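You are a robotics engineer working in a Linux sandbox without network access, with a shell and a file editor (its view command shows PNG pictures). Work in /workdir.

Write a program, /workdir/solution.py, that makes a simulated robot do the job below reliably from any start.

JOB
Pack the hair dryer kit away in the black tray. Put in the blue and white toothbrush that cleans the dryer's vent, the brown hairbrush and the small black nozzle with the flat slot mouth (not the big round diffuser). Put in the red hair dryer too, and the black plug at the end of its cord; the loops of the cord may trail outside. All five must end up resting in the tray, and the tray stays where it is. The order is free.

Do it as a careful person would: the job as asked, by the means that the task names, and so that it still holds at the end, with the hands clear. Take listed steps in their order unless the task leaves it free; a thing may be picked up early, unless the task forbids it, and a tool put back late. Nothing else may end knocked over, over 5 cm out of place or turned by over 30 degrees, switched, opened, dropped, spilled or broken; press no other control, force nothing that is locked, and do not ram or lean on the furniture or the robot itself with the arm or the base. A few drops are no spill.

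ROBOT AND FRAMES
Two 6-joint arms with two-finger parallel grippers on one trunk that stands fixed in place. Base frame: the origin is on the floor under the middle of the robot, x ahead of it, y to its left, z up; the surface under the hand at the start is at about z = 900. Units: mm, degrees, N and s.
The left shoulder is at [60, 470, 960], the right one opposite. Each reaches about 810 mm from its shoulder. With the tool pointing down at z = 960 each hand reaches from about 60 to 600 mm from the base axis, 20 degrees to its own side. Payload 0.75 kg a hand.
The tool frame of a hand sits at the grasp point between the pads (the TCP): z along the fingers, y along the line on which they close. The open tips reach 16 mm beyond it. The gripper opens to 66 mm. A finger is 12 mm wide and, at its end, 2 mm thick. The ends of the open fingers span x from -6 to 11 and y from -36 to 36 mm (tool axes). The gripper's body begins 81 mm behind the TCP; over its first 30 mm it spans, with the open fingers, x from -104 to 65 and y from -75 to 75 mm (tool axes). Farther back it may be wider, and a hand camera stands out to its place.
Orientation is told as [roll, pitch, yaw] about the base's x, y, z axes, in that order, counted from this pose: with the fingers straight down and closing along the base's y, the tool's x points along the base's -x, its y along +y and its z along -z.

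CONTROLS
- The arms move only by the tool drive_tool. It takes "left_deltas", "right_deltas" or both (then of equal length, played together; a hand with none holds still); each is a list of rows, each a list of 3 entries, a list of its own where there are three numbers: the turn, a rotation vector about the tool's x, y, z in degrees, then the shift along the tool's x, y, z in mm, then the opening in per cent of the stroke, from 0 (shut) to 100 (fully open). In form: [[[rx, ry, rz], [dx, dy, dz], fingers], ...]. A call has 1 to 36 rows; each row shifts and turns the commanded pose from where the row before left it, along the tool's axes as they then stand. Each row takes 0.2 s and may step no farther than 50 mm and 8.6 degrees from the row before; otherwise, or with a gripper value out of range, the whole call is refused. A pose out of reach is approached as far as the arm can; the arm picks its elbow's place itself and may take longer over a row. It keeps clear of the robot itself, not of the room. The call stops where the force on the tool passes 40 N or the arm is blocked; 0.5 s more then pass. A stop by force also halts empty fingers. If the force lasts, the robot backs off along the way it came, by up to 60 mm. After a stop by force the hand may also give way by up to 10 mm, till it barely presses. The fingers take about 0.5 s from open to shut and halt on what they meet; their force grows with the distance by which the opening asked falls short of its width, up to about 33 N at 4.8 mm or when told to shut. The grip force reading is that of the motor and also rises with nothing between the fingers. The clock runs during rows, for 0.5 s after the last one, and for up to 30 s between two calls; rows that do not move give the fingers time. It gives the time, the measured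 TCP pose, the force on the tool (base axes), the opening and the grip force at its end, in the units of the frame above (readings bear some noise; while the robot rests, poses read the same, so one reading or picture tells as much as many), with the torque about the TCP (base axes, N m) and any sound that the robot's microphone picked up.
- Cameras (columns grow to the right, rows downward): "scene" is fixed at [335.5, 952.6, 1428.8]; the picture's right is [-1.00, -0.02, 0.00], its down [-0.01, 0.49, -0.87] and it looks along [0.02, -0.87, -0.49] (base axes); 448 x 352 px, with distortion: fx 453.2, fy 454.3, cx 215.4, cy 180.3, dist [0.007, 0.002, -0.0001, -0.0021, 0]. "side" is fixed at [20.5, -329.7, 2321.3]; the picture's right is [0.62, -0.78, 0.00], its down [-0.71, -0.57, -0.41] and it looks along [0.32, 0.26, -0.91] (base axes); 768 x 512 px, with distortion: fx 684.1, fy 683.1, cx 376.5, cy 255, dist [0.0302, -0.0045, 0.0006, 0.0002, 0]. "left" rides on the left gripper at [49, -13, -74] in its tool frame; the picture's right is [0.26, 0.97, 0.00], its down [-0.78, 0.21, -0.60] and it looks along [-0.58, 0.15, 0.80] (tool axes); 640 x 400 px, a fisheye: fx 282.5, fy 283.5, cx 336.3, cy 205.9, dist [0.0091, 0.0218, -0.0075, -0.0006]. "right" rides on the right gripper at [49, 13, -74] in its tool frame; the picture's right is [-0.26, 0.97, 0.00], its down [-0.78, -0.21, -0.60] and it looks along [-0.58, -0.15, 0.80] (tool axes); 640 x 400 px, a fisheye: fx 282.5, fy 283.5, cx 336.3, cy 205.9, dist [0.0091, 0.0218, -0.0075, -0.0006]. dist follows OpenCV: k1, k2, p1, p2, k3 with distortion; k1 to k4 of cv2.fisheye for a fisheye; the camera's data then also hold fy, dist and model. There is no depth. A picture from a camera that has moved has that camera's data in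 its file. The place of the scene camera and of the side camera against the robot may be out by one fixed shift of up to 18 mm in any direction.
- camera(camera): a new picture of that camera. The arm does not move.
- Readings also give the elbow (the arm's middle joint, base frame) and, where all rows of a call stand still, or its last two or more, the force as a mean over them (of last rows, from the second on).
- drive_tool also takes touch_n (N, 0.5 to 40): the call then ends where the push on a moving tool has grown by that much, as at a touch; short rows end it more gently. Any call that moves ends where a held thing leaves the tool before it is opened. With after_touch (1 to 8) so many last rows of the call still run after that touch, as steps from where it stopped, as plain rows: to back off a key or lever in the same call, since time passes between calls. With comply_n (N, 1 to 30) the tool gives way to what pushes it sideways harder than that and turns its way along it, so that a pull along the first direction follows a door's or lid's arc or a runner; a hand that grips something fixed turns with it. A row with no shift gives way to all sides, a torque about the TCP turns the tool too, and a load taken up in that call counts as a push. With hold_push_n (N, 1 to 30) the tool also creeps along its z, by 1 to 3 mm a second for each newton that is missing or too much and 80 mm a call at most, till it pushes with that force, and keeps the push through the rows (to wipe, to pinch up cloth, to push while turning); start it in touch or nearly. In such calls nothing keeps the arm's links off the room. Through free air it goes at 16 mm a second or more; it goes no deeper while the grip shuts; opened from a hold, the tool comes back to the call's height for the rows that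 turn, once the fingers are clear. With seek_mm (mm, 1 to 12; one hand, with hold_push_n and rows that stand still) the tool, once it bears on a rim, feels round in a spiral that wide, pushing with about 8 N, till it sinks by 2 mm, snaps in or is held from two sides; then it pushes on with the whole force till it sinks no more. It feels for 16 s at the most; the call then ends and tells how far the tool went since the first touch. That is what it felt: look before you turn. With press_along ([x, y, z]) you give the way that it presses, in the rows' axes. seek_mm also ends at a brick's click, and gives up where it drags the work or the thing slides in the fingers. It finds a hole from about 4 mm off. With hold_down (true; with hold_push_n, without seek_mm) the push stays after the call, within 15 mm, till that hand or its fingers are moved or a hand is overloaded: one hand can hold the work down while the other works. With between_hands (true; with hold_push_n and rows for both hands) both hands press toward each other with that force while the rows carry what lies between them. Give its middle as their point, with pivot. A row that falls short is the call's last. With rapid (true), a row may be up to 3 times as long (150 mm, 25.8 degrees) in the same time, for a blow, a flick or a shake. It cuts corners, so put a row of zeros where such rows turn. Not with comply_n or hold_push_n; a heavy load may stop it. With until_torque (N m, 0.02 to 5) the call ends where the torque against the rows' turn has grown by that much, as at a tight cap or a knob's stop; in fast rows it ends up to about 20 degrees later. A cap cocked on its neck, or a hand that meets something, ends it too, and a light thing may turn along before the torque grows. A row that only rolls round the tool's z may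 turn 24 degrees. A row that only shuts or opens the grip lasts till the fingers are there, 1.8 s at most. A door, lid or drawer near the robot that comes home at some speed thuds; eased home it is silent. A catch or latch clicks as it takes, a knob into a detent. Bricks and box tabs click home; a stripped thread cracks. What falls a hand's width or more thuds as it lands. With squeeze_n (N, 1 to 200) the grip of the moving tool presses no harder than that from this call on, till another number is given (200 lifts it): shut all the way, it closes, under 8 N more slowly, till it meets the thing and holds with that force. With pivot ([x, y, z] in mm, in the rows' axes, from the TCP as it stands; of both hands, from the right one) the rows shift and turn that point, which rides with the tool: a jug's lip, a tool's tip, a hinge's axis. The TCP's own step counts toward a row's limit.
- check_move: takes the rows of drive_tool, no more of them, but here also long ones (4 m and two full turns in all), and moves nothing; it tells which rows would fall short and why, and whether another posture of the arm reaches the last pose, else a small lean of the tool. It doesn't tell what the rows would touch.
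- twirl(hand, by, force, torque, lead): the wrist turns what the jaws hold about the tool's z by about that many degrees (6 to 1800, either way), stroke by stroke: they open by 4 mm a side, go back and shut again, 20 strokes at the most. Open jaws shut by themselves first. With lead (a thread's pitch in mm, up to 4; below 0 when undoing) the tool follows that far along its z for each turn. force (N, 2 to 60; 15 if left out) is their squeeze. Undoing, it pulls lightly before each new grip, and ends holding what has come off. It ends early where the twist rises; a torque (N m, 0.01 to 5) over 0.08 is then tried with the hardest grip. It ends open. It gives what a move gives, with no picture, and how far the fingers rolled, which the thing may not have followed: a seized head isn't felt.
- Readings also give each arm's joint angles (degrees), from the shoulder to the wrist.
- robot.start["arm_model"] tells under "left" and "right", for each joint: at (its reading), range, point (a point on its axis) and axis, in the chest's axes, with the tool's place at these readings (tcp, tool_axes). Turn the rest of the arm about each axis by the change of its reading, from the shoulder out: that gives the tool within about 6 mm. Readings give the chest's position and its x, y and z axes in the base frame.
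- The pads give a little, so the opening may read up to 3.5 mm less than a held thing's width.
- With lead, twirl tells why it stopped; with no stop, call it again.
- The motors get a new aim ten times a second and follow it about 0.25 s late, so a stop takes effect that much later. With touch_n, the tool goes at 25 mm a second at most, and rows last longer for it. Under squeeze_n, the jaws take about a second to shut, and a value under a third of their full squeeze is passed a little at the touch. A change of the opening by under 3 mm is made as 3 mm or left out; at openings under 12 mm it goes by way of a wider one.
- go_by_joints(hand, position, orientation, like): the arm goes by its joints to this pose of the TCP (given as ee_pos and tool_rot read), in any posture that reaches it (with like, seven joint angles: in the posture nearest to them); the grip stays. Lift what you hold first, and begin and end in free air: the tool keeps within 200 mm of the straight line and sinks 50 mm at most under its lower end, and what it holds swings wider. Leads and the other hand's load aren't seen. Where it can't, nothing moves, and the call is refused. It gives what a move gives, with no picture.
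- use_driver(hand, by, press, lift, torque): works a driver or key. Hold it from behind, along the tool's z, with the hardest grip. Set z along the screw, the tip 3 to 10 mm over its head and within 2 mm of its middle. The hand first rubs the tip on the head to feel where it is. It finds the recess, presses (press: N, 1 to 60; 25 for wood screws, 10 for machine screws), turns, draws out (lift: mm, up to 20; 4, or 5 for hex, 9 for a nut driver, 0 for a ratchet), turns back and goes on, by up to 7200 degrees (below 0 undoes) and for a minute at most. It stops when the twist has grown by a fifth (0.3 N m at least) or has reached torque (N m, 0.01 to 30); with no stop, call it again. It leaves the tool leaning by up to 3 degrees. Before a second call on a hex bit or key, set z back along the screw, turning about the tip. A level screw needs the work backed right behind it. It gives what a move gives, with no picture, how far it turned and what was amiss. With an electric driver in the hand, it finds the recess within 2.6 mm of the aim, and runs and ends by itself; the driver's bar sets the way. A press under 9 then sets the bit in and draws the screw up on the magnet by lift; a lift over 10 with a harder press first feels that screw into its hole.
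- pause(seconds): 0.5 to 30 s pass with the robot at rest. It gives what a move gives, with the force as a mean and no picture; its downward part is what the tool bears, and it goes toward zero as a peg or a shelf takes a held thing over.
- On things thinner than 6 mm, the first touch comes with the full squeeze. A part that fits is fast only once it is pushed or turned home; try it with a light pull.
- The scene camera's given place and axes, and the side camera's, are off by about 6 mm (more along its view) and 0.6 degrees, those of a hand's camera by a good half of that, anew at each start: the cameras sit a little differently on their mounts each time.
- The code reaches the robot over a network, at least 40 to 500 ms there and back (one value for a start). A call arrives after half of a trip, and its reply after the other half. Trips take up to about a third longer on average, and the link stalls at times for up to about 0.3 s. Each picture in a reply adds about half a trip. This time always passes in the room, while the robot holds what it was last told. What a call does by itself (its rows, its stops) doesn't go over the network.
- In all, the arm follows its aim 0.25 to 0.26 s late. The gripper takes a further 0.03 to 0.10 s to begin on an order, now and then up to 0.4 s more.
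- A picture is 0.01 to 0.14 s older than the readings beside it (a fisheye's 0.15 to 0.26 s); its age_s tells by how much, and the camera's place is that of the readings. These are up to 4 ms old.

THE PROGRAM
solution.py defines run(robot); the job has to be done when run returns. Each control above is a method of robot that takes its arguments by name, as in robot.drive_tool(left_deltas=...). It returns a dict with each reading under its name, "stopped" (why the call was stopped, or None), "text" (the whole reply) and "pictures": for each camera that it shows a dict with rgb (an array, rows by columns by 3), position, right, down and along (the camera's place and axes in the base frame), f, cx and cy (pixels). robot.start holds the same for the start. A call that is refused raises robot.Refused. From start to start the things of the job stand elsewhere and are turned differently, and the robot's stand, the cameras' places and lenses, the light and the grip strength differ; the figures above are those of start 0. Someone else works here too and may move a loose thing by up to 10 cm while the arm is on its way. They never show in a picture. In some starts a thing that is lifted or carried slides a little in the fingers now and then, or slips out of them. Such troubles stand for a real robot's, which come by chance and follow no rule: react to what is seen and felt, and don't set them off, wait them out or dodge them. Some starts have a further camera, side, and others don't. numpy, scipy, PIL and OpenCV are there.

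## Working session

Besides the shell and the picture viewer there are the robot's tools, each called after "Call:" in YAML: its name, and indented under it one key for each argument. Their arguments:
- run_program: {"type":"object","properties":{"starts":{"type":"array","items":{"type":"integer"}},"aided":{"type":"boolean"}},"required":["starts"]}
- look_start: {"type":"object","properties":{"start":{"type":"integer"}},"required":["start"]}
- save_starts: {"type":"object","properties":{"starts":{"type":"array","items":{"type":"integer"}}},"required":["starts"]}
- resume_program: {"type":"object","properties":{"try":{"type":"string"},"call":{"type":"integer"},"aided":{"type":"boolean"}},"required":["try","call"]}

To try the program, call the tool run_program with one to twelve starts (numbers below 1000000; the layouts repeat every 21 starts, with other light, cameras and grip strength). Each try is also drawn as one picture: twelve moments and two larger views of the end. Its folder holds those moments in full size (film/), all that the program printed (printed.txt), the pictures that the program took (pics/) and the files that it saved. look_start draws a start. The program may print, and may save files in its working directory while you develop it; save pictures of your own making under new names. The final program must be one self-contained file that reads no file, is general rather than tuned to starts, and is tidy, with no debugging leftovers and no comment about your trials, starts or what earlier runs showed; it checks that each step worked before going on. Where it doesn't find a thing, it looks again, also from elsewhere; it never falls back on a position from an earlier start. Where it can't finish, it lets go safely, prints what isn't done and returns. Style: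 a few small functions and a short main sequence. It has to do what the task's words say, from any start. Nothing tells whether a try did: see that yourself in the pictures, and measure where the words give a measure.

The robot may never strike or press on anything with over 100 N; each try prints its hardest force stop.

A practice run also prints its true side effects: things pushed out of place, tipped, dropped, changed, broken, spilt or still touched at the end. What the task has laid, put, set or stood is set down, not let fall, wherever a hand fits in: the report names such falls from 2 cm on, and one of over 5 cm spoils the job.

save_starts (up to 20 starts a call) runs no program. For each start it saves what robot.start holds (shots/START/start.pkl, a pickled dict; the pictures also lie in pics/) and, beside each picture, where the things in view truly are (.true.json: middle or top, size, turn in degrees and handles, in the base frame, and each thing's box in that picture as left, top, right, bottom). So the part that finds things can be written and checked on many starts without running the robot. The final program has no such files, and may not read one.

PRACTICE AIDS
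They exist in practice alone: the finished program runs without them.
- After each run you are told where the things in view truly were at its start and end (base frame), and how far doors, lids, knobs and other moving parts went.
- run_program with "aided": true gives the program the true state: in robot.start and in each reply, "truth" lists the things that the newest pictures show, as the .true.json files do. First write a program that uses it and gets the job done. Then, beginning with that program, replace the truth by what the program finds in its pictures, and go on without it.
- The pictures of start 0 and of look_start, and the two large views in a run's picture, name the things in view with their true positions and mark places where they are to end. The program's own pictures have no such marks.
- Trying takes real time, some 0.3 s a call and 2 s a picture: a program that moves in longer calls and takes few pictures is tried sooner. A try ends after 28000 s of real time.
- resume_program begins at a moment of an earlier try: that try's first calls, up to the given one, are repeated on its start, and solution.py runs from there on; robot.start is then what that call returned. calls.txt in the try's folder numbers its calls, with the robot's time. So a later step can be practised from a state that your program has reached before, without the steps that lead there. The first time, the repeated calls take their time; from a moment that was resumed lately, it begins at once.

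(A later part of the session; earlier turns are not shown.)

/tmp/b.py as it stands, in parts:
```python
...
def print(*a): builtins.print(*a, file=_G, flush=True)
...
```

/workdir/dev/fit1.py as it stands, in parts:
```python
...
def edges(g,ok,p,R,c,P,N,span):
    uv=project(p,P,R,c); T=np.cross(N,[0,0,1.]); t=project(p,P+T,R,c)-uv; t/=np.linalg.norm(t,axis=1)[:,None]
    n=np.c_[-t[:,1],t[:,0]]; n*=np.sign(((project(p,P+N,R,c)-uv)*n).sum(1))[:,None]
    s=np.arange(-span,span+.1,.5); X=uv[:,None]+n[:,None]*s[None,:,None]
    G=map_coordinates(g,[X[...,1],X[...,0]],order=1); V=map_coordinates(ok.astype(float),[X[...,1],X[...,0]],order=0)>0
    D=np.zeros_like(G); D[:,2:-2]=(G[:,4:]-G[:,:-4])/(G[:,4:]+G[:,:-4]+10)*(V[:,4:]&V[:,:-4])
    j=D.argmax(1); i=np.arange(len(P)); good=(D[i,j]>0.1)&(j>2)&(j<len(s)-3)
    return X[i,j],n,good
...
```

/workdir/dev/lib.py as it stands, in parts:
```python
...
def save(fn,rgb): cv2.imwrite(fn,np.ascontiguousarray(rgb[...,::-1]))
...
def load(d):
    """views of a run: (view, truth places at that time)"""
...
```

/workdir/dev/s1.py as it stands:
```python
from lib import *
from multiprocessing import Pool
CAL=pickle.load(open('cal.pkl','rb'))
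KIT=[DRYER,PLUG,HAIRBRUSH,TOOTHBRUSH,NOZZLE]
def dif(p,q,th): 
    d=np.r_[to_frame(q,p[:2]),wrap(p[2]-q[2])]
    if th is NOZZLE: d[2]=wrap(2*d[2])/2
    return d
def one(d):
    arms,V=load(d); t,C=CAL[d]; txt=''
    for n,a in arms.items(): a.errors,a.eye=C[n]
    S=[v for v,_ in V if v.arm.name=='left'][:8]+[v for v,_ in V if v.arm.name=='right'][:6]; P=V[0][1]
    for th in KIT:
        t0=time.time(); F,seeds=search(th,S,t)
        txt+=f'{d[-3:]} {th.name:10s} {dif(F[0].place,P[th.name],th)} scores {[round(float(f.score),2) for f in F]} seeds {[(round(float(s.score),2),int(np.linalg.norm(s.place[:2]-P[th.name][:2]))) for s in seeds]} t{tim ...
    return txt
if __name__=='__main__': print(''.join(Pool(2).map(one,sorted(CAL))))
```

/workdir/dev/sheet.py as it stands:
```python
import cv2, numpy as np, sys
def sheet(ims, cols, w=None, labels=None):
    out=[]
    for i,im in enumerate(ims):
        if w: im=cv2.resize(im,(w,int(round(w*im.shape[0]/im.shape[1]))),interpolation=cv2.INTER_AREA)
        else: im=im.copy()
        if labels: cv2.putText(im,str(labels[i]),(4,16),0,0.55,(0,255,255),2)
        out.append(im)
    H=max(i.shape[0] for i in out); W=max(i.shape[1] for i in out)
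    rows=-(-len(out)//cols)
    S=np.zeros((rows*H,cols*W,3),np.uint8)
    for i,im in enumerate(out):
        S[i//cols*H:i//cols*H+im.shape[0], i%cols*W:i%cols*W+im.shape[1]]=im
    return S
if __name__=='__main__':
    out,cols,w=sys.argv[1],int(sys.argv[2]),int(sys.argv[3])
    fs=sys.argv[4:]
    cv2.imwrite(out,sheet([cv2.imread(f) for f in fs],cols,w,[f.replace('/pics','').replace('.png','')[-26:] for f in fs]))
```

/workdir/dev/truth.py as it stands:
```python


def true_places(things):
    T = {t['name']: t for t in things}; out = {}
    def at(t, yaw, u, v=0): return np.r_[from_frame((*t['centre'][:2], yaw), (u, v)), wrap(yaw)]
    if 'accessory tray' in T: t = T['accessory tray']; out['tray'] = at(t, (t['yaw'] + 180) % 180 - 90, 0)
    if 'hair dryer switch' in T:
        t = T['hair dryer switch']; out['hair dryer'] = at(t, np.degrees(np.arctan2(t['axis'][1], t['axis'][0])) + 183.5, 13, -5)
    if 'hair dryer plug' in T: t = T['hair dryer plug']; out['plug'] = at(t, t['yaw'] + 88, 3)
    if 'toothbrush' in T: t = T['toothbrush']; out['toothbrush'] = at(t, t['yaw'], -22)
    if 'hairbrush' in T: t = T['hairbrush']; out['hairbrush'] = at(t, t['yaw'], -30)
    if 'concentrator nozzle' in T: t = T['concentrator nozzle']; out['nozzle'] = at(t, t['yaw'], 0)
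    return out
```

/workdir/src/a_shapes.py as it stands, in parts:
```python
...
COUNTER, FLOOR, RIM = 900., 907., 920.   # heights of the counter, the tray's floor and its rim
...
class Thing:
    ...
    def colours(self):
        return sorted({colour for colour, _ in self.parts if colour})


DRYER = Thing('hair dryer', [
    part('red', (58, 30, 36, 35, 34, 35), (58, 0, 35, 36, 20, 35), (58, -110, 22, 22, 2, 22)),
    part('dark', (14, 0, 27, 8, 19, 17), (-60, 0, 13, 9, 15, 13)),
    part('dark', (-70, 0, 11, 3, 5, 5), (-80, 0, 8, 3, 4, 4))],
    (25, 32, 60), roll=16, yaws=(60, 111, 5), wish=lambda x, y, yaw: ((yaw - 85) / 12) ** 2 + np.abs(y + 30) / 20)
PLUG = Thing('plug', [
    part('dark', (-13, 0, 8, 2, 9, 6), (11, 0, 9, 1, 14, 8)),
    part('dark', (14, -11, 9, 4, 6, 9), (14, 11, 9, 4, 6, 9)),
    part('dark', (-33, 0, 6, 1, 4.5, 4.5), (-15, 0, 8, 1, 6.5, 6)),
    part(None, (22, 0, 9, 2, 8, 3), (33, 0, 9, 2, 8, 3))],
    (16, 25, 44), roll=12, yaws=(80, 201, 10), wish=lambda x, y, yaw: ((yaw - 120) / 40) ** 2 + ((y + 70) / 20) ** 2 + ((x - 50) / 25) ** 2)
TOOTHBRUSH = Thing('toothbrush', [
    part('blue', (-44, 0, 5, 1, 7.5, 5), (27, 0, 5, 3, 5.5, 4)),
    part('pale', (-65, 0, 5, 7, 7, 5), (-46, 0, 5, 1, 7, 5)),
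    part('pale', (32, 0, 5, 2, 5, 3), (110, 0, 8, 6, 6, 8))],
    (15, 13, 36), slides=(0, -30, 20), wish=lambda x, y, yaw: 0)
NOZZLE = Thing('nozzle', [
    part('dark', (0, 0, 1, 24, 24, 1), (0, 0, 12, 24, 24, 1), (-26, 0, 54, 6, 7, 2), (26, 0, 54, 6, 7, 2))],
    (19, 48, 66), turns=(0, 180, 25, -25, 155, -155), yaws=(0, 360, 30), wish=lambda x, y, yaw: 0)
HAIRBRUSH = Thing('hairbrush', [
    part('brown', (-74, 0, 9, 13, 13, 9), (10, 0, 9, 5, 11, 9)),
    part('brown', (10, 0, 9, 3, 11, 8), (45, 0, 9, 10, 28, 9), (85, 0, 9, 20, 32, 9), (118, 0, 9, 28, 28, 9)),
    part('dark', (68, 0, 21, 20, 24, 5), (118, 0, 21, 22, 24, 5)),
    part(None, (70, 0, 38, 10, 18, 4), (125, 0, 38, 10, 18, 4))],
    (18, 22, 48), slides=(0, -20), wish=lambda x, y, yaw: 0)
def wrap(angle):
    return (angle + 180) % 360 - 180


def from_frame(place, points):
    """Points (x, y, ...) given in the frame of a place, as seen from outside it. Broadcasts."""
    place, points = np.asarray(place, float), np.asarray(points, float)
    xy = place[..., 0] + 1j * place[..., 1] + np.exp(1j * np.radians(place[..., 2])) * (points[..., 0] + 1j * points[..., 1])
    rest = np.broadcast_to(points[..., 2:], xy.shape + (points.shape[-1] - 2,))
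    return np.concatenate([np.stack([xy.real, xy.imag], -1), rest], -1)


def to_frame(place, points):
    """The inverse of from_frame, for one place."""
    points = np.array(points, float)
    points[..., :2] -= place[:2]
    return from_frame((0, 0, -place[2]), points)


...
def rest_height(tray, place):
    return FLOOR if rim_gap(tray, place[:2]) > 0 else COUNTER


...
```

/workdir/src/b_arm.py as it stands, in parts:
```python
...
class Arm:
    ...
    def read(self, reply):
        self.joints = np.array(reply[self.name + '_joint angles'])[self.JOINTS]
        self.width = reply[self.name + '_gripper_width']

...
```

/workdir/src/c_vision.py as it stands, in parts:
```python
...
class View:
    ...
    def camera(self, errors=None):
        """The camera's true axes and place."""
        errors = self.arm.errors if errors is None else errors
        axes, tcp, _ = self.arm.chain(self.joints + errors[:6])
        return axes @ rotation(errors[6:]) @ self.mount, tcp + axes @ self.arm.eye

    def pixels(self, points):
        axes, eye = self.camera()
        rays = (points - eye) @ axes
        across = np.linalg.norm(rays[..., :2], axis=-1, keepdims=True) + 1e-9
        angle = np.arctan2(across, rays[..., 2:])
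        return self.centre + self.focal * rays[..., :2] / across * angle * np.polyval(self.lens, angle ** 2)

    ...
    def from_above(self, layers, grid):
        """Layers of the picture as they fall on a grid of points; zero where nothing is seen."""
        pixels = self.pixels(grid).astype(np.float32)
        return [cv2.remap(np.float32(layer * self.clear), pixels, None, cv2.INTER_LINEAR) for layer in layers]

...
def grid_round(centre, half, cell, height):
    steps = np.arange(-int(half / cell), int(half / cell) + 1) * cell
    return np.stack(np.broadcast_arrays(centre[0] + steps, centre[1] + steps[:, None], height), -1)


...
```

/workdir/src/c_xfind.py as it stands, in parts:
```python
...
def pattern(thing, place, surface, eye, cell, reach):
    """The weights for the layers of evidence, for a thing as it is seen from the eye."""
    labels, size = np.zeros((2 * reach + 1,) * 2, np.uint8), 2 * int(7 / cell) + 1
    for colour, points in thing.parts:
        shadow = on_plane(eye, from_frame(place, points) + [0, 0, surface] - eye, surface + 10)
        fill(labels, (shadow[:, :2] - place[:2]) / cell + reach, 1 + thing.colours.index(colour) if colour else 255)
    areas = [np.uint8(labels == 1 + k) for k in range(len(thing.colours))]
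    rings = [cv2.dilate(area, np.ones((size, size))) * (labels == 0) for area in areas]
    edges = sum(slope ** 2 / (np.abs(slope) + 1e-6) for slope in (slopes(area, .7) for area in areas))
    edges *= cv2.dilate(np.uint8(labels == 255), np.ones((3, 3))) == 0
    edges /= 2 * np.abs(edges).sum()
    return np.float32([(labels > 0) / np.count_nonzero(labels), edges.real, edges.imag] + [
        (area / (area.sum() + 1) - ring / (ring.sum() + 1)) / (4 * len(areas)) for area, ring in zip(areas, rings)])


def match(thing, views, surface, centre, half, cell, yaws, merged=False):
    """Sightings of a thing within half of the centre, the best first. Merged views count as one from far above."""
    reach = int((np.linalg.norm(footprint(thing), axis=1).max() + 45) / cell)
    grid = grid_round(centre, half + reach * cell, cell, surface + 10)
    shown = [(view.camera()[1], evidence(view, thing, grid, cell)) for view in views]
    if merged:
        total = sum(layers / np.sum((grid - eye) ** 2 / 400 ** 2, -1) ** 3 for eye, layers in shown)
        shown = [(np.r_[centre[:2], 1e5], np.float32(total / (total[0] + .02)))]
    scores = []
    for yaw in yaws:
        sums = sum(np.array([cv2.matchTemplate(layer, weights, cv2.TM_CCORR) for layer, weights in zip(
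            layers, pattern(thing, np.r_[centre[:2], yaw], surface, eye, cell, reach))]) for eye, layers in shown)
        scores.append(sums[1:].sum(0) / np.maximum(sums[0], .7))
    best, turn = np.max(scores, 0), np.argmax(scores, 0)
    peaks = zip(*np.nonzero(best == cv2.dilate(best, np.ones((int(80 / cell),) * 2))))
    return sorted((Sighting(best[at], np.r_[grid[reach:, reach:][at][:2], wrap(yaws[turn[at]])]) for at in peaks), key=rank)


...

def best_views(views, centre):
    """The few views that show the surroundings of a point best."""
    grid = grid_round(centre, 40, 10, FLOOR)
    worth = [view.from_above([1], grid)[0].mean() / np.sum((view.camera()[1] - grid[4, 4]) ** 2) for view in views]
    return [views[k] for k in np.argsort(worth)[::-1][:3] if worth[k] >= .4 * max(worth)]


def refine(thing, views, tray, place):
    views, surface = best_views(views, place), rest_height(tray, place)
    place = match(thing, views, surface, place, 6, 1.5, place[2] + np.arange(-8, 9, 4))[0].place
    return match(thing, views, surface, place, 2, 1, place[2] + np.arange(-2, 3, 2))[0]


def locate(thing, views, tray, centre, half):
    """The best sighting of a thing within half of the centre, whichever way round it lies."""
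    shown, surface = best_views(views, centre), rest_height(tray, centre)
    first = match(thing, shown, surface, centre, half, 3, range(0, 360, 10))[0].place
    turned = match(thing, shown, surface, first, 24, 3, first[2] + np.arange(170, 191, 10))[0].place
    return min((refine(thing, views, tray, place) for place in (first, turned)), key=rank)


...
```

```bash
cd /workdir; python - <<'E'
p='/workdir/src/a_shapes.py'; s=open(p).read()
s=s.replace("return sorted({colour for colour, _ in self.parts if colour})","return list({colour: None for colour, _ in self.parts if colour})")
open(p,'w').write(s)
p='/workdir/src/c_xfind.py'; s=open(p).read()
s=s.replace("edges /= 2 * np.abs(edges).sum()","edges *= .4 / np.abs(edges).sum()")
s=s.replace("(area / (area.sum() + 1) - ring / (ring.sum() + 1)) / (4 * len(areas)) for area, ring in zip(areas, rings)])","weight * (area / (area.sum() + 1) - ring / (ring.sum() + 1)) for weight, area, ring in zip((.3, .07), areas, rings)])")
open(p,'w').write(s)
E
cat >> dev/lib.py <<'E'
KIT=[DRYER,PLUG,HAIRBRUSH,TOOTHBRUSH,NOZZLE]
def dif(p,q,th): 
    d=np.r_[to_frame(q,p[:2]),wrap(p[2]-q[2])]
    if th is NOZZLE: d[2]=wrap(2*d[2])/2
    return d
def draw(v,th,place,surface,im=None,col=(0,255,0)):
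    im=v.picture['rgb'].copy() if im is None else im
    for c,pts in th.parts:
        u=v.pixels(from_frame(place,pts)+[0,0,surface]); cv2.polylines(im,[np.int32(cv2.convexHull(np.float32(u))*16)],True,col if c else (255,255,0),1,cv2.LINE_AA,4)
    return im
E
cat > dev/s2.py <<'E'
from lib import *
from multiprocessing import Pool
CAL=pickle.load(open('cal.pkl','rb'))
def one(d):
    arms,V=load(d); t,C=CAL[d]; txt=''; ims={}
    for n,a in arms.items(): a.errors,a.eye=C[n]
    for n,ths,k in(('left',KIT[2:],8),('right',KIT[:2],6)):
        H=[x for x in V if x[0].arm.name==n][k:]
        for i,th in enumerate(ths):
            if len(H)<2*i+2: continue
            txt+=f'{d[-3:]} {th.name:10s}'
            for v,P in H[2*i:2*i+2]:
                f=locate(th,[v],t,P[th.name],60); txt+=f' | {dif(f.place,P[th.name],th)} {f.score:.2f}'
                ims.setdefault(th.name,[]).append(draw(v,th,f.place,900)[:300,170:520])
            txt+='\n'
    return txt,ims
if __name__=='__main__':
    R=Pool(2).map(one,sorted(CAL)); print(''.join(sorted(''.join(r[0] for r in R).splitlines(True),key=lambda l:l[4:12])))
    save('/workdir/v/hov.png',sheet([im for th in KIT for r in R[1:3]+R[4:5] for im in r[1][th.name]],6,330))
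E
cd dev; export OMP_NUM_THREADS=1; time python s1.py | cut -c1-150; python s2.py
```

```text
105 hair dryer [19.2 -5.  -0.7] scores [0.59, 0.38, 0.28, 0.22] seeds [(0.42, 28), (0.38, 154), (0.2, 438), (0.19, 706)] t5
105 plug       [-12.5  11.5   2. ] scores [0.73, 0.58, 0.41, 0.37] seeds [(0.6, 19), (0.46, 798), (0.45, 582), (0.41, 161)] t2
105 hairbrush  [ 16.4 -10.6   0. ] scores [0.67, 0.27, 0.17, 0.17] seeds [(0.53, 20), (0.23, 646), (0.23, 790), (0.22, 601)] t4
105 toothbrush [  -5.4   -4.7 -180. ] scores [0.85, 0.3, 0.26, 0.25] seeds [(0.44, 11), (0.26, 714), (0.24, 564), (0.21, 689)] t4
105 nozzle     [ 2.1 13.7 -2. ] scores [0.59, 0.34, 0.33, 0.2] seeds [(0.45, 487), (0.43, 18), (0.42, 382), (0.42, 92)] t2
108 hair dryer [ 8.1 17.6 -0.7] scores [0.52, 0.38, 0.37, 0.23] seeds [(0.33, 61), (0.29, 176), (0.26, 112), (0.25, 165)] t4
108 plug       [-5.5 -0.5  2. ] scores [0.83, 0.52, 0.45, 0.43] seeds [(0.71, 7), (0.51, 136), (0.45, 182), (0.44, 227)] t2
108 hairbrush  [-3.1  0.1  1. ] scores [0.8, 0.16] seeds [(0.57, 2), (0.23, 730), (0.23, 163), (0.22, 693)] t2
108 toothbrush [-8.8  0.3  1. ] scores [0.67, 0.29, 0.28, 0.23] seeds [(0.5, 9), (0.27, 715), (0.26, 563), (0.21, 635)] t4
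108 nozzle     [ 0.2 -0.7  1. ] scores [0.8, 0.31, 0.31, 0.28] seeds [(0.54, 5), (0.43, 220), (0.4, 377), (0.37, 680)] t2
109 hair dryer [ -6.3 -14.4   3.5] scores [0.59, 0.38, 0.37, 0.31] seeds [(0.36, 59), (0.32, 23), (0.29, 149), (0.24, 578)] t4
109 plug       [-0.5  3.   2. ] scores [0.77, 0.59, 0.51, 0.46] seeds [(0.67, 2), (0.56, 310), (0.45, 436), (0.45, 173)] t2
109 hairbrush  [ 3.4 -1.4  0. ] scores [0.77, 0.32, 0.22, 0.16] seeds [(0.54, 6), (0.25, 918), (0.24, 171), (0.23, 1207)] t4
109 toothbrush [-6.4 -1.8 -1. ] scores [0.75, 0.23, 0.22, 0.19] seeds [(0.44, 21), (0.21, 349), (0.21, 542), (0.21, 921)] t4
109 nozzle     [-2.  -3.5 -2. ] scores [0.82, 0.57, 0.47, 0.3] seeds [(0.53, 3), (0.43, 153), (0.4, 367), (0.38, 630)] t2
113 hair dryer [-2.  23.2 -4.5] scores [0.59, 0.36, 0.33, 0.33] seeds [(0.43, 27), (0.34, 139), (0.29, 133), (0.2, 537)] t4
113 plug       [-12.  -7.   4.] scores [0.75, 0.56, 0.39, 0.25] seeds [(0.61, 13), (0.48, 318), (0.42, 778), (0.42, 713)] t2
113 hairbrush  [-11.9 -12.2   1. ] scores [0.61, 0.24, 0.19] seeds [(0.52, 16), (0.23, 1131), (0.23, 1146), (0.2, 956)] t3
113 toothbrush [-3.6 11.1  3. ] scores [0.84, 0.28, 0.27, 0.21] seeds [(0.48, 13), (0.22, 510), (0.22, 619), (0.21, 466)] t4
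113 nozzle     [ 1.7 -5.6  0. ] scores [0.65, 0.38, 0.37, 0.18] seeds [(0.48, 2), (0.45, 250), (0.45, 231), (0.44, 382)] t2
114 hair dryer [-7.2 11.1  3.5] scores [0.63, 0.37, 0.36, 0.21] seeds [(0.37, 97), (0.3, 43), (0.3, 141), (0.23, 573)] t4
114 plug       [-9.  -7.5  4. ] scores [0.73, 0.53, 0.46, 0.32] seeds [(0.66, 10), (0.49, 305), (0.47, 638), (0.44, 157)] t2
114 hairbrush  [-3.9  8.5  1. ] scores [0.76, 0.26, 0.16, 0.06] seeds [(0.5, 7), (0.24, 825), (0.22, 1043), (0.22, 658)] t4
114 toothbrush [-12.1  -8.8   2. ] scores [0.37, 0.29, 0.27, 0.23] seeds [(0.34, 24), (0.25, 704), (0.25, 573), (0.22, 948)] t4
114 nozzle     [ 6.1 -0.4 -1. ] scores [0.63, 0.48, 0.48, 0.24] seeds [(0.51, 4), (0.43, 308), (0.42, 270), (0.38, 356)] t2
116 hair dryer [ 5.  -3.2 -8.5] scores [0.61, 0.38, 0.33, 0.09] seeds [(0.46, 26), (0.42, 147), (0.24, 539), (0.2, 539)] t4
116 plug       [-7.5  5.   0. ] scores [0.73, 0.69, 0.54, 0.49] seeds [(0.57, 12), (0.45, 311), (0.45, 471), (0.42, 603)] t2
116 hairbrush  [ 0.7 -5.  -1. ] scores [0.97, 0.26, 0.16] seeds [(0.55, 5), (0.23, 191), (0.23, 825), (0.21, 1002)] t3
116 toothbrush [ 2.1 -2.3  1. ] scores [0.69, 0.37, 0.29, 0.22] seeds [(0.44, 4), (0.29, 531), (0.22, 789), (0.21, 601)] t4
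116 nozzle     [ 4.3  2.5 -1. ] scores [0.77, 0.4, 0.39, 0.23] seeds [(0.5, 5), (0.46, 185), (0.45, 161), (0.44, 375)] t2
121 hair dryer [ 1.7 12.2 -6.7] scores [0.48, 0.34, 0.31, 0.12] seeds [(0.36, 53), (0.3, 176), (0.26, 119), (0.25, 140)] t5
121 plug       [0.5 2.5 2. ] scores [0.74, 0.63, 0.49, 0.48] seeds [(0.7, 4), (0.57, 146), (0.49, 169), (0.44, 192)] t2
121 hairbrush  [ 0.3 -1.5 -2. ] scores [0.67, 0.24, 0.18, 0.17] seeds [(0.54, 1), (0.25, 806), (0.23, 833), (0.22, 805)] t4
121 toothbrush [-3.9  1.9 -1. ] scores [0.82, 0.28, 0.24, 0.22] seeds [(0.41, 0), (0.26, 422), (0.24, 584), (0.22, 380)] t4
121 nozzle     [ 4.  -0.8 -1. ] scores [0.72, 0.42, 0.42, 0.28] seeds [(0.5, 2), (0.43, 272), (0.42, 270), (0.4, 388)] t2
123 hair dryer [-7.2  4.8  7.3] scores [0.72, 0.35, 0.32, 0.09] seeds [(0.43, 16), (0.36, 127), (0.21, 481), (0.2, 499)] t4
123 plug       [-8.  -2.5  2. ] scores [0.76, 0.59, 0.47, 0.42] seeds [(0.59, 11), (0.47, 341), (0.45, 750), (0.43, 233)] t2
123 hairbrush  [-3.2 -1.6  1. ] scores [0.63, 0.18, 0.17, 0.16] seeds [(0.44, 4), (0.24, 843), (0.23, 898), (0.22, 911)] t3
123 toothbrush [-9.8 -4.7 -1. ] scores [0.67, 0.25, 0.23, 0.23] seeds [(0.41, 4), (0.25, 727), (0.22, 930), (0.22, 856)] t3
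123 nozzle     [ 0.3 -1.1 -1. ] scores [0.73, 0.49, 0.44, 0.22] seeds [(0.57, 4), (0.47, 225), (0.44, 472), (0.42, 193)] t2

105 hair dryer | [ 9.2 -4.1  1.3] 0.66 | [ 5.1 -5.  -0.7] 0.56
108 hair dryer | [ 0.9 10.7 -0.7] 0.69 | [-0.3  9.7 -2.7] 0.68
109 hair dryer | [-3.3  0.4 -2.7] 0.74 | [-1.3  0.8 -2.7] 0.69
113 hair dryer | [-3.  20.3 -0.7] 0.69 | [-29.7  16.7 -10.7] 0.46
114 hair dryer | [-2.4 17.6  1.3] 0.72 | [-8.9 17.6  1.3] 0.66
121 hair dryer | [-4.3 -0.2 -4.7] 0.69 | [-12.4  -2.7 -10.7] 0.62
123 hair dryer | [-2.9 13.1 -0.7] 0.68 | [-3.4 12.3 -0.7] 0.67
105 hairbrush  | [ 6.6 -6.8  0. ] 0.81 | [ 4.3 -5.7  0. ] 0.76
108 hairbrush  | [-4.7  0.9  1. ] 0.78 | [-5.3  0.7  1. ] 0.79
109 hairbrush  | [-2.9 -0.8  0. ] 0.74 | [-3.6  3.6 -4. ] 0.72
113 hairbrush  | [-13.5  -9.2   1. ] 0.74 | [-13.5  -9.2   1. ] 0.80
114 hairbrush  | [-6.7  3.6  1. ] 0.80 | [-8.3  2.7  1. ] 0.77
116 hairbrush  | [-2.3 -2.8 -1. ] 0.80 | [-4.1 -3.2 -1. ] 0.80
121 hairbrush  | [-3.2 -2.5  0. ] 0.78 | [-3.2 -2.5  0. ] 0.76
123 hairbrush  | [-23.3 -19.2  -4. ] 0.68 | [ 0.9 -0.4  0. ] 0.65
105 nozzle     | [-2.  16.4 -6. ] 0.68 | [-7.2 14.4 -6. ] 0.64
108 nozzle     | [-4.7  0.9 -3. ] 0.76 | [-7.6  0.8 -3. ] 0.74
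109 nozzle     | [-3. -3.  2.] 0.75 | [-3.5 -4.  -2. ] 0.72
113 nozzle     | [-5.1 -5.9  0. ] 0.73 | [-7.9 -6.8  2. ] 0.72
114 nozzle     | [ 0.1 -1.6  9. ] 0.68 | [-0.7 -2.9  7. ] 0.64
116 nozzle     | [0.2 2.  5. ] 0.59 | [  0.7   6.  -13. ] 0.50
121 nozzle     | [-0.5 -1.7 -5. ] 0.73 | [-1.7 -1.1 -1. ] 0.69
123 nozzle     | [-3.4 -3.   7. ] 0.73 | [-5.1 -2.5  1. ] 0.65
105 plug       | [-12.    7.5   2. ] 0.83 | [-13.5   8.5   2. ] 0.80
108 plug       | [-4.5 -1.5  2. ] 0.84 | [-5. -1.  2.] 0.81
109 plug       | [ 1. -1.  2.] 0.82 | [ 1. -1.  2.] 0.80
113 plug       | [-10.  -7.   4.] 0.87 | [-9.  -7.5  4. ] 0.87
114 plug       | [-7.5 -7.5  4. ] 0.82 | [-7.5 -6.   4. ] 0.80
121 plug       | [2.5 2.  2. ] 0.82 | [0. 2. 2.] 0.80
123 plug       | [-6.5 -4.5  2. ] 0.83 | [-7.5 -4.   4. ] 0.81
105 toothbrush | [  -3.9   -7.6 -180. ] 0.90 | [  -3.9   -7.6 -180. ] 0.88
108 toothbrush | [ -24.4   -0.7 -179. ] 0.89 | [ -22.8   -0.4 -177. ] 0.91
109 toothbrush | [-22.8  -1.8 179. ] 0.91 | [-23.3  -1.6 179. ] 0.91
113 toothbrush | [ -20.8    9.4 -179. ] 0.91 | [ -20.7    9.9 -179. ] 0.90
114 toothbrush | [-7.1 -3.6  2. ] 0.79 | [-9.7 -4.7  0. ] 0.79
116 toothbrush | [ -16.2   -0.6 -179. ] 0.89 | [-17.1  -1.3 179. ] 0.88
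121 toothbrush | [ -18.2    0.8 -179. ] 0.88 | [-18.2   0.8 179. ] 0.87
123 toothbrush | [-8.8 -4.5 -1. ] 0.85 | [-7.8 -4.9 -1. ] 0.88

real	1m4.215s
user	2m3.333s
sys	0m1.255s
```

View /workdir/v/hov.png

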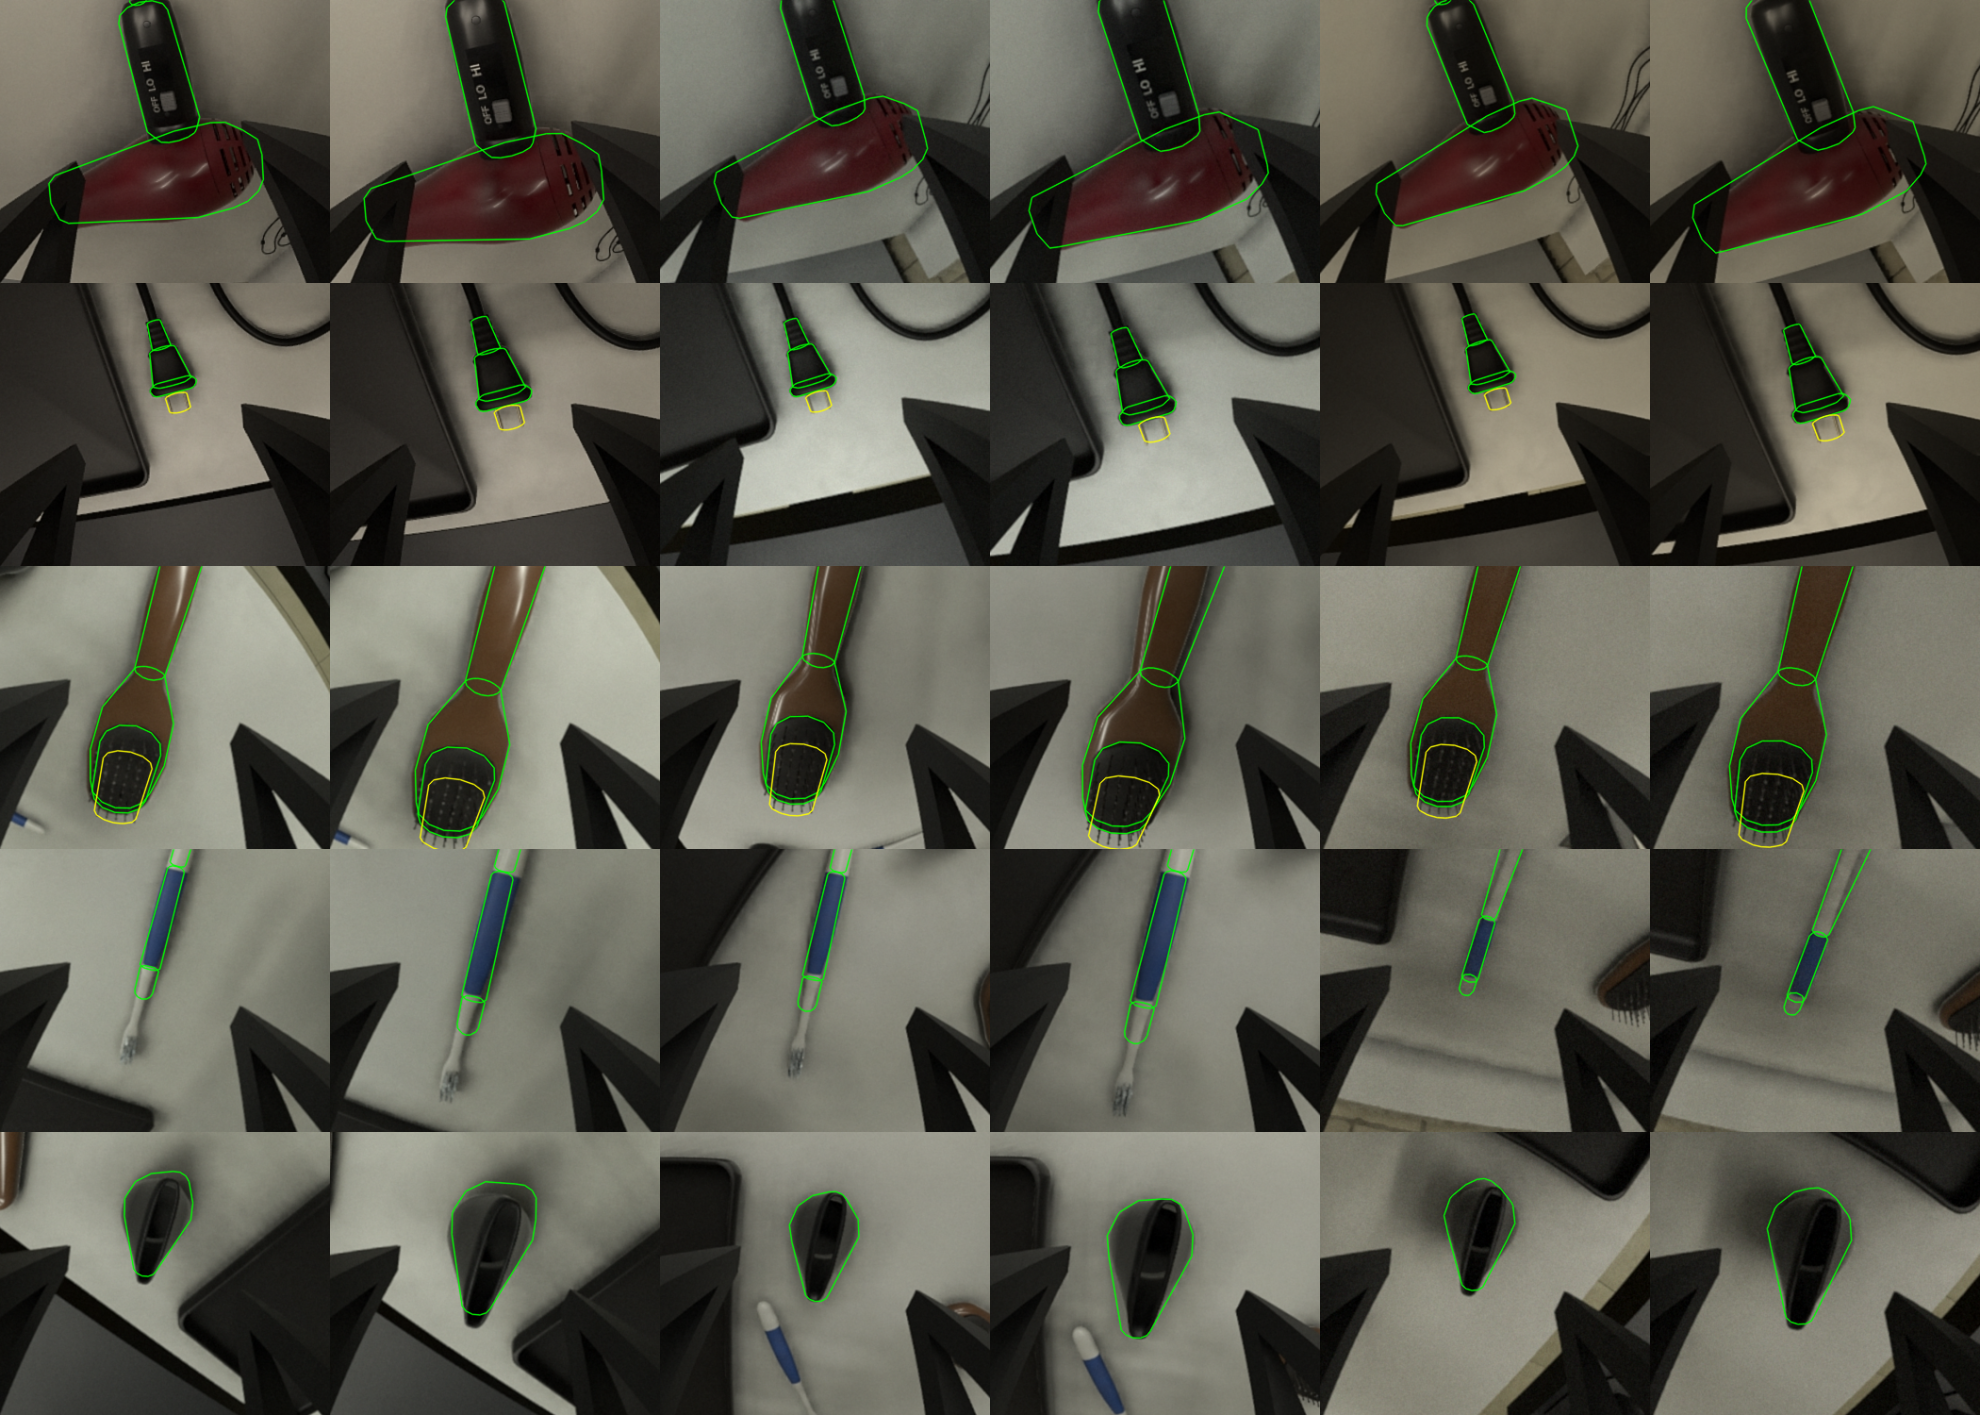

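```bash
cd /workdir; python - <<'E'
import json,glob
th=[]
for f in glob.glob('shots/0/pics/*.true.json'): th+=json.load(open(f))['things']
for t in {t['name']:t for t in th}.values(): print(t['name'],t.get('size'),t.get('centre'))
p='/workdir/src/c_xfind.py'; s=open(p).read()
s=s.replace("""    return np.float32([(labels > 0) / np.count_nonzero(labels), edges.real, edges.imag] + [""","""    return np.float32([edges.real, edges.imag] + [""")
s=s.replace("""        shown = [(np.r_[centre[:2], 1e5], np.float32(total / (total[0] + .02)))]
    scores = []
    for yaw in yaws:
        sums = sum(np.array([cv2.matchTemplate(layer, weights, cv2.TM_CCORR) for layer, weights in zip(
            layers, pattern(thing, np.r_[centre[:2], yaw], surface, eye, cell, reach))]) for eye, layers in shown)
        scores.append(sums[1:].sum(0) / np.maximum(sums[0], .7))
    best, turn = np.max(scores, 0), np.argmax(scores, 0)
""","""        shown = [(np.r_[centre[:2], 1e5], np.float32(total / (total[0] + .02)))]
    scores = [sum(cv2.matchTemplate(layer, weights, cv2.TM_CCORR) for eye, layers in shown for layer, weights in zip(
        layers[1:], pattern(thing, np.r_[centre[:2], yaw], surface, eye, cell, reach))) for yaw in yaws]
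    best, turn = np.max(scores, 0) / max(sum(visible(view, centre) for view in views), .7), np.argmax(scores, 0)
""")
s=s.replace('''def best_views(views, centre):
    """The few views that show the surroundings of a point best."""
    grid = grid_round(centre, 40, 10, FLOOR)
    worth = [view.from_above([1], grid)[0].mean() / np.sum((view.camera()[1] - grid[4, 4]) ** 2) for view in views]
''','''def visible(view, centre):
    return view.from_above([1], grid_round(centre, 40, 5, FLOOR))[0].mean()


def best_views(views, centre):
    """The few views that show the surroundings of a point best."""
    worth = [visible(view, centre) / np.sum((view.camera()[1] - np.r_[centre[:2], FLOOR]) ** 2) for view in views]
''')
s=s.replace('''def refine(thing, views, tray, place):
    views, surface = best_views(views, place), rest_height(tray, place)
''','''def refine(thing, views, surface, place):
''')
s=s.replace("refine(thing, views, tray, place) for","refine(thing, shown, surface, place) for")
open(p,'w').write(s)
p='/workdir/src/a_shapes.py'; s=open(p).read()
s=s.replace("(-26, 0, 54, 6, 7, 2), (26, 0, 54, 6, 7, 2)","(-28, 0, 54, 6, 7, 2), (28, 0, 54, 6, 7, 2)")
open(p,'w').write(s)
E
cd dev; export OMP_NUM_THREADS=1; time python s1.py | cut -c1-80 | sort -k2,2 -s; python s2.py
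```

```text
toothbrush [190.0, 15.0, 17.0] [550.0, 330.0, 908.0]
accessory tray [270.0, 370.0, 20.0] [470.0, 130.0, 910.0]
hairbrush [234.0, 68.0, 40.0] [342.0, 440.0, 920.0]
concentrator nozzle [64.0, 48.0, 56.0] [373.0, 330.0, 928.0]
hair dryer plug [34.0, 18.0, 69.0] [376.0, -40.0, 909.0]
hair dryer [174.0, 72.0, 162.0] [600.0, -336.0, 921.0]
hair dryer cord None [441.0, -216.0, 905.0]
hair dryer switch None [620.0, -301.0, 942.0]

105 hair dryer [19.2 -5.  -0.7] scores [0.56, 0.27] seeds [(0.06, 28), (0.06, 15
108 hair dryer [ 7.3 18.1 -0.7] scores [0.47, 0.41, 0.31, 0.3] seeds [(0.05, 61)
109 hair dryer [ -7.3 -14.9   5.5] scores [0.94, 0.54, 0.31, 0.12] seeds [(0.06,
113 hair dryer [-0.6 23.5 -4.5] scores [0.72, 0.3, 0.27] seeds [(0.06, 27), (0.0
114 hair dryer [-5.3 17.   5.5] scores [0.97, 0.31, 0.3, 0.12] seeds [(0.05, 97)
116 hair dryer [ 8.3  3.  -0.5] scores [0.76, 0.37] seeds [(0.08, 26), (0.07, 14
121 hair dryer [ 1.7 12.2 -6.7] scores [0.44, 0.4, 0.25, 0.24] seeds [(0.06, 53)
123 hair dryer [-7.2  4.8  7.3] scores [0.72, 0.26] seeds [(0.07, 16), (0.05, 12
105 hairbrush  [ 15.4 -10.8   0. ] scores [0.51] seeds [(0.08, 20), (0.03, 846),
108 hairbrush  [-3.1  0.1  1. ] scores [0.69] seeds [(0.09, 2), (0.03, 163), (0.
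109 hairbrush  [ 3.4 -1.4  0. ] scores [0.77, 0.31] seeds [(0.09, 6), (0.04, 171
113 hairbrush  [ -7.9 -12.    1. ] scores [0.64] seeds [(0.08, 16), (0.03, 1131)
114 hairbrush  [-5.   7.6  1. ] scores [0.82, 0.2] seeds [(0.08, 7), (0.03, 1006
116 hairbrush  [-0.2 -4.6 -1. ] scores [0.58, 0.24] seeds [(0.1, 5), (0.04, 191)
121 hairbrush  [ 0.3 -1.5 -2. ] scores [0.55] seeds [(0.1, 1), (0.04, 847), (0.0
123 hairbrush  [-4.4 -2.3  1. ] scores [0.68, 0.29, 0.24, 0.18] seeds [(0.07, 4)
105 nozzle     [ 3.4 18.1  8. ] scores [0.62, 0.35, 0.29, 0.2] seeds [(0.07, 17)
108 nozzle     [ 0.4 -0.2  1. ] scores [0.73, 0.34, 0.32, 0.29] seeds [(0.08, 4)
109 nozzle     [-2.  -3.5 -2. ] scores [0.77, 0.5, 0.45, 0.29] seeds [(0.09, 3),
113 nozzle     [-2.3 -3.  -2. ] scores [0.66, 0.4, 0.35, 0.16] seeds [(0.08, 2),
114 nozzle     [ 5.4 -1.2  9. ] scores [0.55, 0.48, 0.31, 0.24] seeds [(0.08, 4)
116 nozzle     [ 4.3  2.5 -1. ] scores [0.75, 0.53, 0.41, 0.23] seeds [(0.09, 5)
121 nozzle     [ 5.4 -0.3  1. ] scores [0.75, 0.43, 0.43, 0.28] seeds [(0.09, 2)
123 nozzle     [-1.1 -1.  -3. ] scores [0.69, 0.5, 0.43, 0.23] seeds [(0.09, 4),
105 plug       [-12.5  11.5   2. ] scores [0.73, 0.44, 0.42, 0.39] seeds [(0.09,
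108 plug       [-5.5 -0.5  2. ] scores [0.84, 0.52, 0.49, 0.43] seeds [(0.11, 7)
109 plug       [-0.5  3.   2. ] scores [0.78, 0.59, 0.51, 0.47] seeds [(0.12, 2)
113 plug       [-12.  -7.   4.] scores [0.75, 0.52, 0.46, 0.36] seeds [(0.1, 13)
114 plug       [-9.  -7.5  4. ] scores [0.76, 0.49, 0.49, 0.45] seeds [(0.1, 10)
116 plug       [-7.5  5.   0. ] scores [0.75, 0.49, 0.47, 0.47] seeds [(0.1, 12)
121 plug       [0.5 2.5 2. ] scores [0.75, 0.62, 0.5, 0.49] seeds [(0.12, 4), (0
123 plug       [-8.  -2.5  2. ] scores [0.76, 0.62, 0.43, 0.42] seeds [(0.09, 11
105 toothbrush [12.5 -4.7  0. ] scores [0.68, 0.25, 0.17] seeds [(0.07, 6), (0.0
108 toothbrush [-8.8  0.3  1. ] scores [0.66, 0.2, 0.14] seeds [(0.08, 9), (0.03
109 toothbrush [-7.8 -2.2 -1. ] scores [0.67, 0.23] seeds [(0.08, 21), (0.04, 34
113 toothbrush [-3.6 11.1  3. ] scores [0.69, 0.2] seeds [(0.07, 13), (0.03, 316
114 toothbrush [-12.1  -8.8   2. ] scores [0.37, 0.25, 0.23, 0.2] seeds [(0.05, 
116 toothbrush [ 2.1 -2.3  1. ] scores [0.62, 0.29, 0.23] seeds [(0.08, 4), (0.0
121 toothbrush [-6.5  2.5  1. ] scores [0.61, 0.26, 0.22, 0.19] seeds [(0.07, 0)
123 toothbrush [-9.9 -3.7  1. ] scores [0.74, 0.2, 0.16, 0.15] seeds [(0.06, 4),
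105 hair dryer | [ 9.2 -4.1  1.3] 0.46 | [ 5.1 -5.  -0.7] 0.39
108 hair dryer | [ 0.5 11.  -0.7] 0.51 | [ 0.5  9.2 -2.7] 0.49
109 hair dryer | [-3.3  0.4 -2.7] 0.52 | [-1.3  0.8 -2.7] 0.48
113 hair dryer | [-3.7 20.2 -0.7] 0.53 | [-4.1 20.5 -0.7] 0.45
114 hair dryer | [-2.4 17.6  1.3] 0.53 | [-8.9 17.6  1.3] 0.46
121 hair dryer | [-5.3 -0.8 -4.7] 0.50 | [-7.6  0.1 -6.7] 0.44
123 hair dryer | [-2.9 13.1 -0.7] 0.50 | [-3.6 13.  -0.7] 0.49
105 hairbrush  | [ 6.6 -6.8  0. ] 0.75 | [ 4.3 -5.7  0. ] 0.71
108 hairbrush  | [-4.7  0.9  1. ] 0.75 | [-3.5  0.8  1. ] 0.77
109 hairbrush  | [-2.9 -0.8  0. ] 0.69 | [-3.6  3.6 -4. ] 0.68
113 hairbrush  | [-13.5  -9.2   1. ] 0.54 | [-13.5  -9.2   1. ] 0.62
114 hairbrush  | [-6.7  3.6  1. ] 0.75 | [-8.3  2.7  1. ] 0.75
116 hairbrush  | [-2.3 -2.8 -1. ] 0.76 | [ 2. -3. -1.] 0.78
121 hairbrush  | [-0.3 -2.   0. ] 0.73 | [-3.2 -2.5  0. ] 0.74
123 hairbrush  | [-23.3 -19.2  -4. ] 0.68 | [-0.9 -0.7  0. ] 0.85
105 nozzle     | [-2.4 16.2 -8. ] 0.67 | [-7.9 14.5 -8. ] 0.64
108 nozzle     | [-6.   0.5 -1. ] 0.76 | [-6.7  0.3 -1. ] 0.77
109 nozzle     | [-2.  -4.5 -2. ] 0.70 | [-5.5 -3.5  4. ] 0.71
113 nozzle     | [-5.7 -6.3  2. ] 0.74 | [-5.7 -6.3  2. ] 0.76
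114 nozzle     | [ 0.1 -1.6 11. ] 0.66 | [ 0.8 -3.3 13. ] 0.63
116 nozzle     | [3.5 4.1 7. ] 0.56 | [1.3 6.9 1. ] 0.49
121 nozzle     | [-0.9 -1.9 -3. ] 0.70 | [ 0.2 -3.6 -3. ] 0.69
123 nozzle     | [-4.2 -3.6  7. ] 0.72 | [-3.4 -3.   7. ] 0.64
105 plug       | [-12.    7.5   2. ] 0.83 | [-13.5   8.5   2. ] 0.82
108 plug       | [-4.5 -1.5  2. ] 0.85 | [-5. -1.  2.] 0.85
109 plug       | [ 1. -1.  2.] 0.82 | [ 1. -1.  2.] 0.83
113 plug       | [-10.  -7.   4.] 0.87 | [-9.  -7.5  4. ] 0.90
114 plug       | [-7.5 -7.5  4. ] 0.84 | [-7.5 -6.   4. ] 0.85
121 plug       | [2.5 2.  2. ] 0.82 | [0. 2. 2.] 0.81
123 plug       | [-6.5 -4.5  2. ] 0.85 | [-7.5 -4.   4. ] 0.86
105 toothbrush | [12.3 -7.1  0. ] 0.71 | [10.9 -7.5  0. ] 0.72
108 toothbrush | [-8.1 -0.2  1. ] 0.71 | [-7.   0.6  1. ] 0.77
109 toothbrush | [-7.2 -2.  -1. ] 0.72 | [-7.2 -2.  -1. ] 0.77
113 toothbrush | [-3.4 10.7  3. ] 0.73 | [-4.9 10.9  3. ] 0.78
114 toothbrush | [-9.2 -4.3  2. ] 0.67 | [-9.7 -4.7  0. ] 0.68
116 toothbrush | [-0.3 -1.1  1. ] 0.71 | [-0.8 -1.2  1. ] 0.70
121 toothbrush | [-1.2  1.4  1. ] 0.71 | [-1.2  1.4  1. ] 0.72
123 toothbrush | [-8.8 -4.5 -1. ] 0.71 | [-8.8 -5.  -1. ] 0.74

real	0m48.281s
user	1m31.294s
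sys	0m1.063s
```

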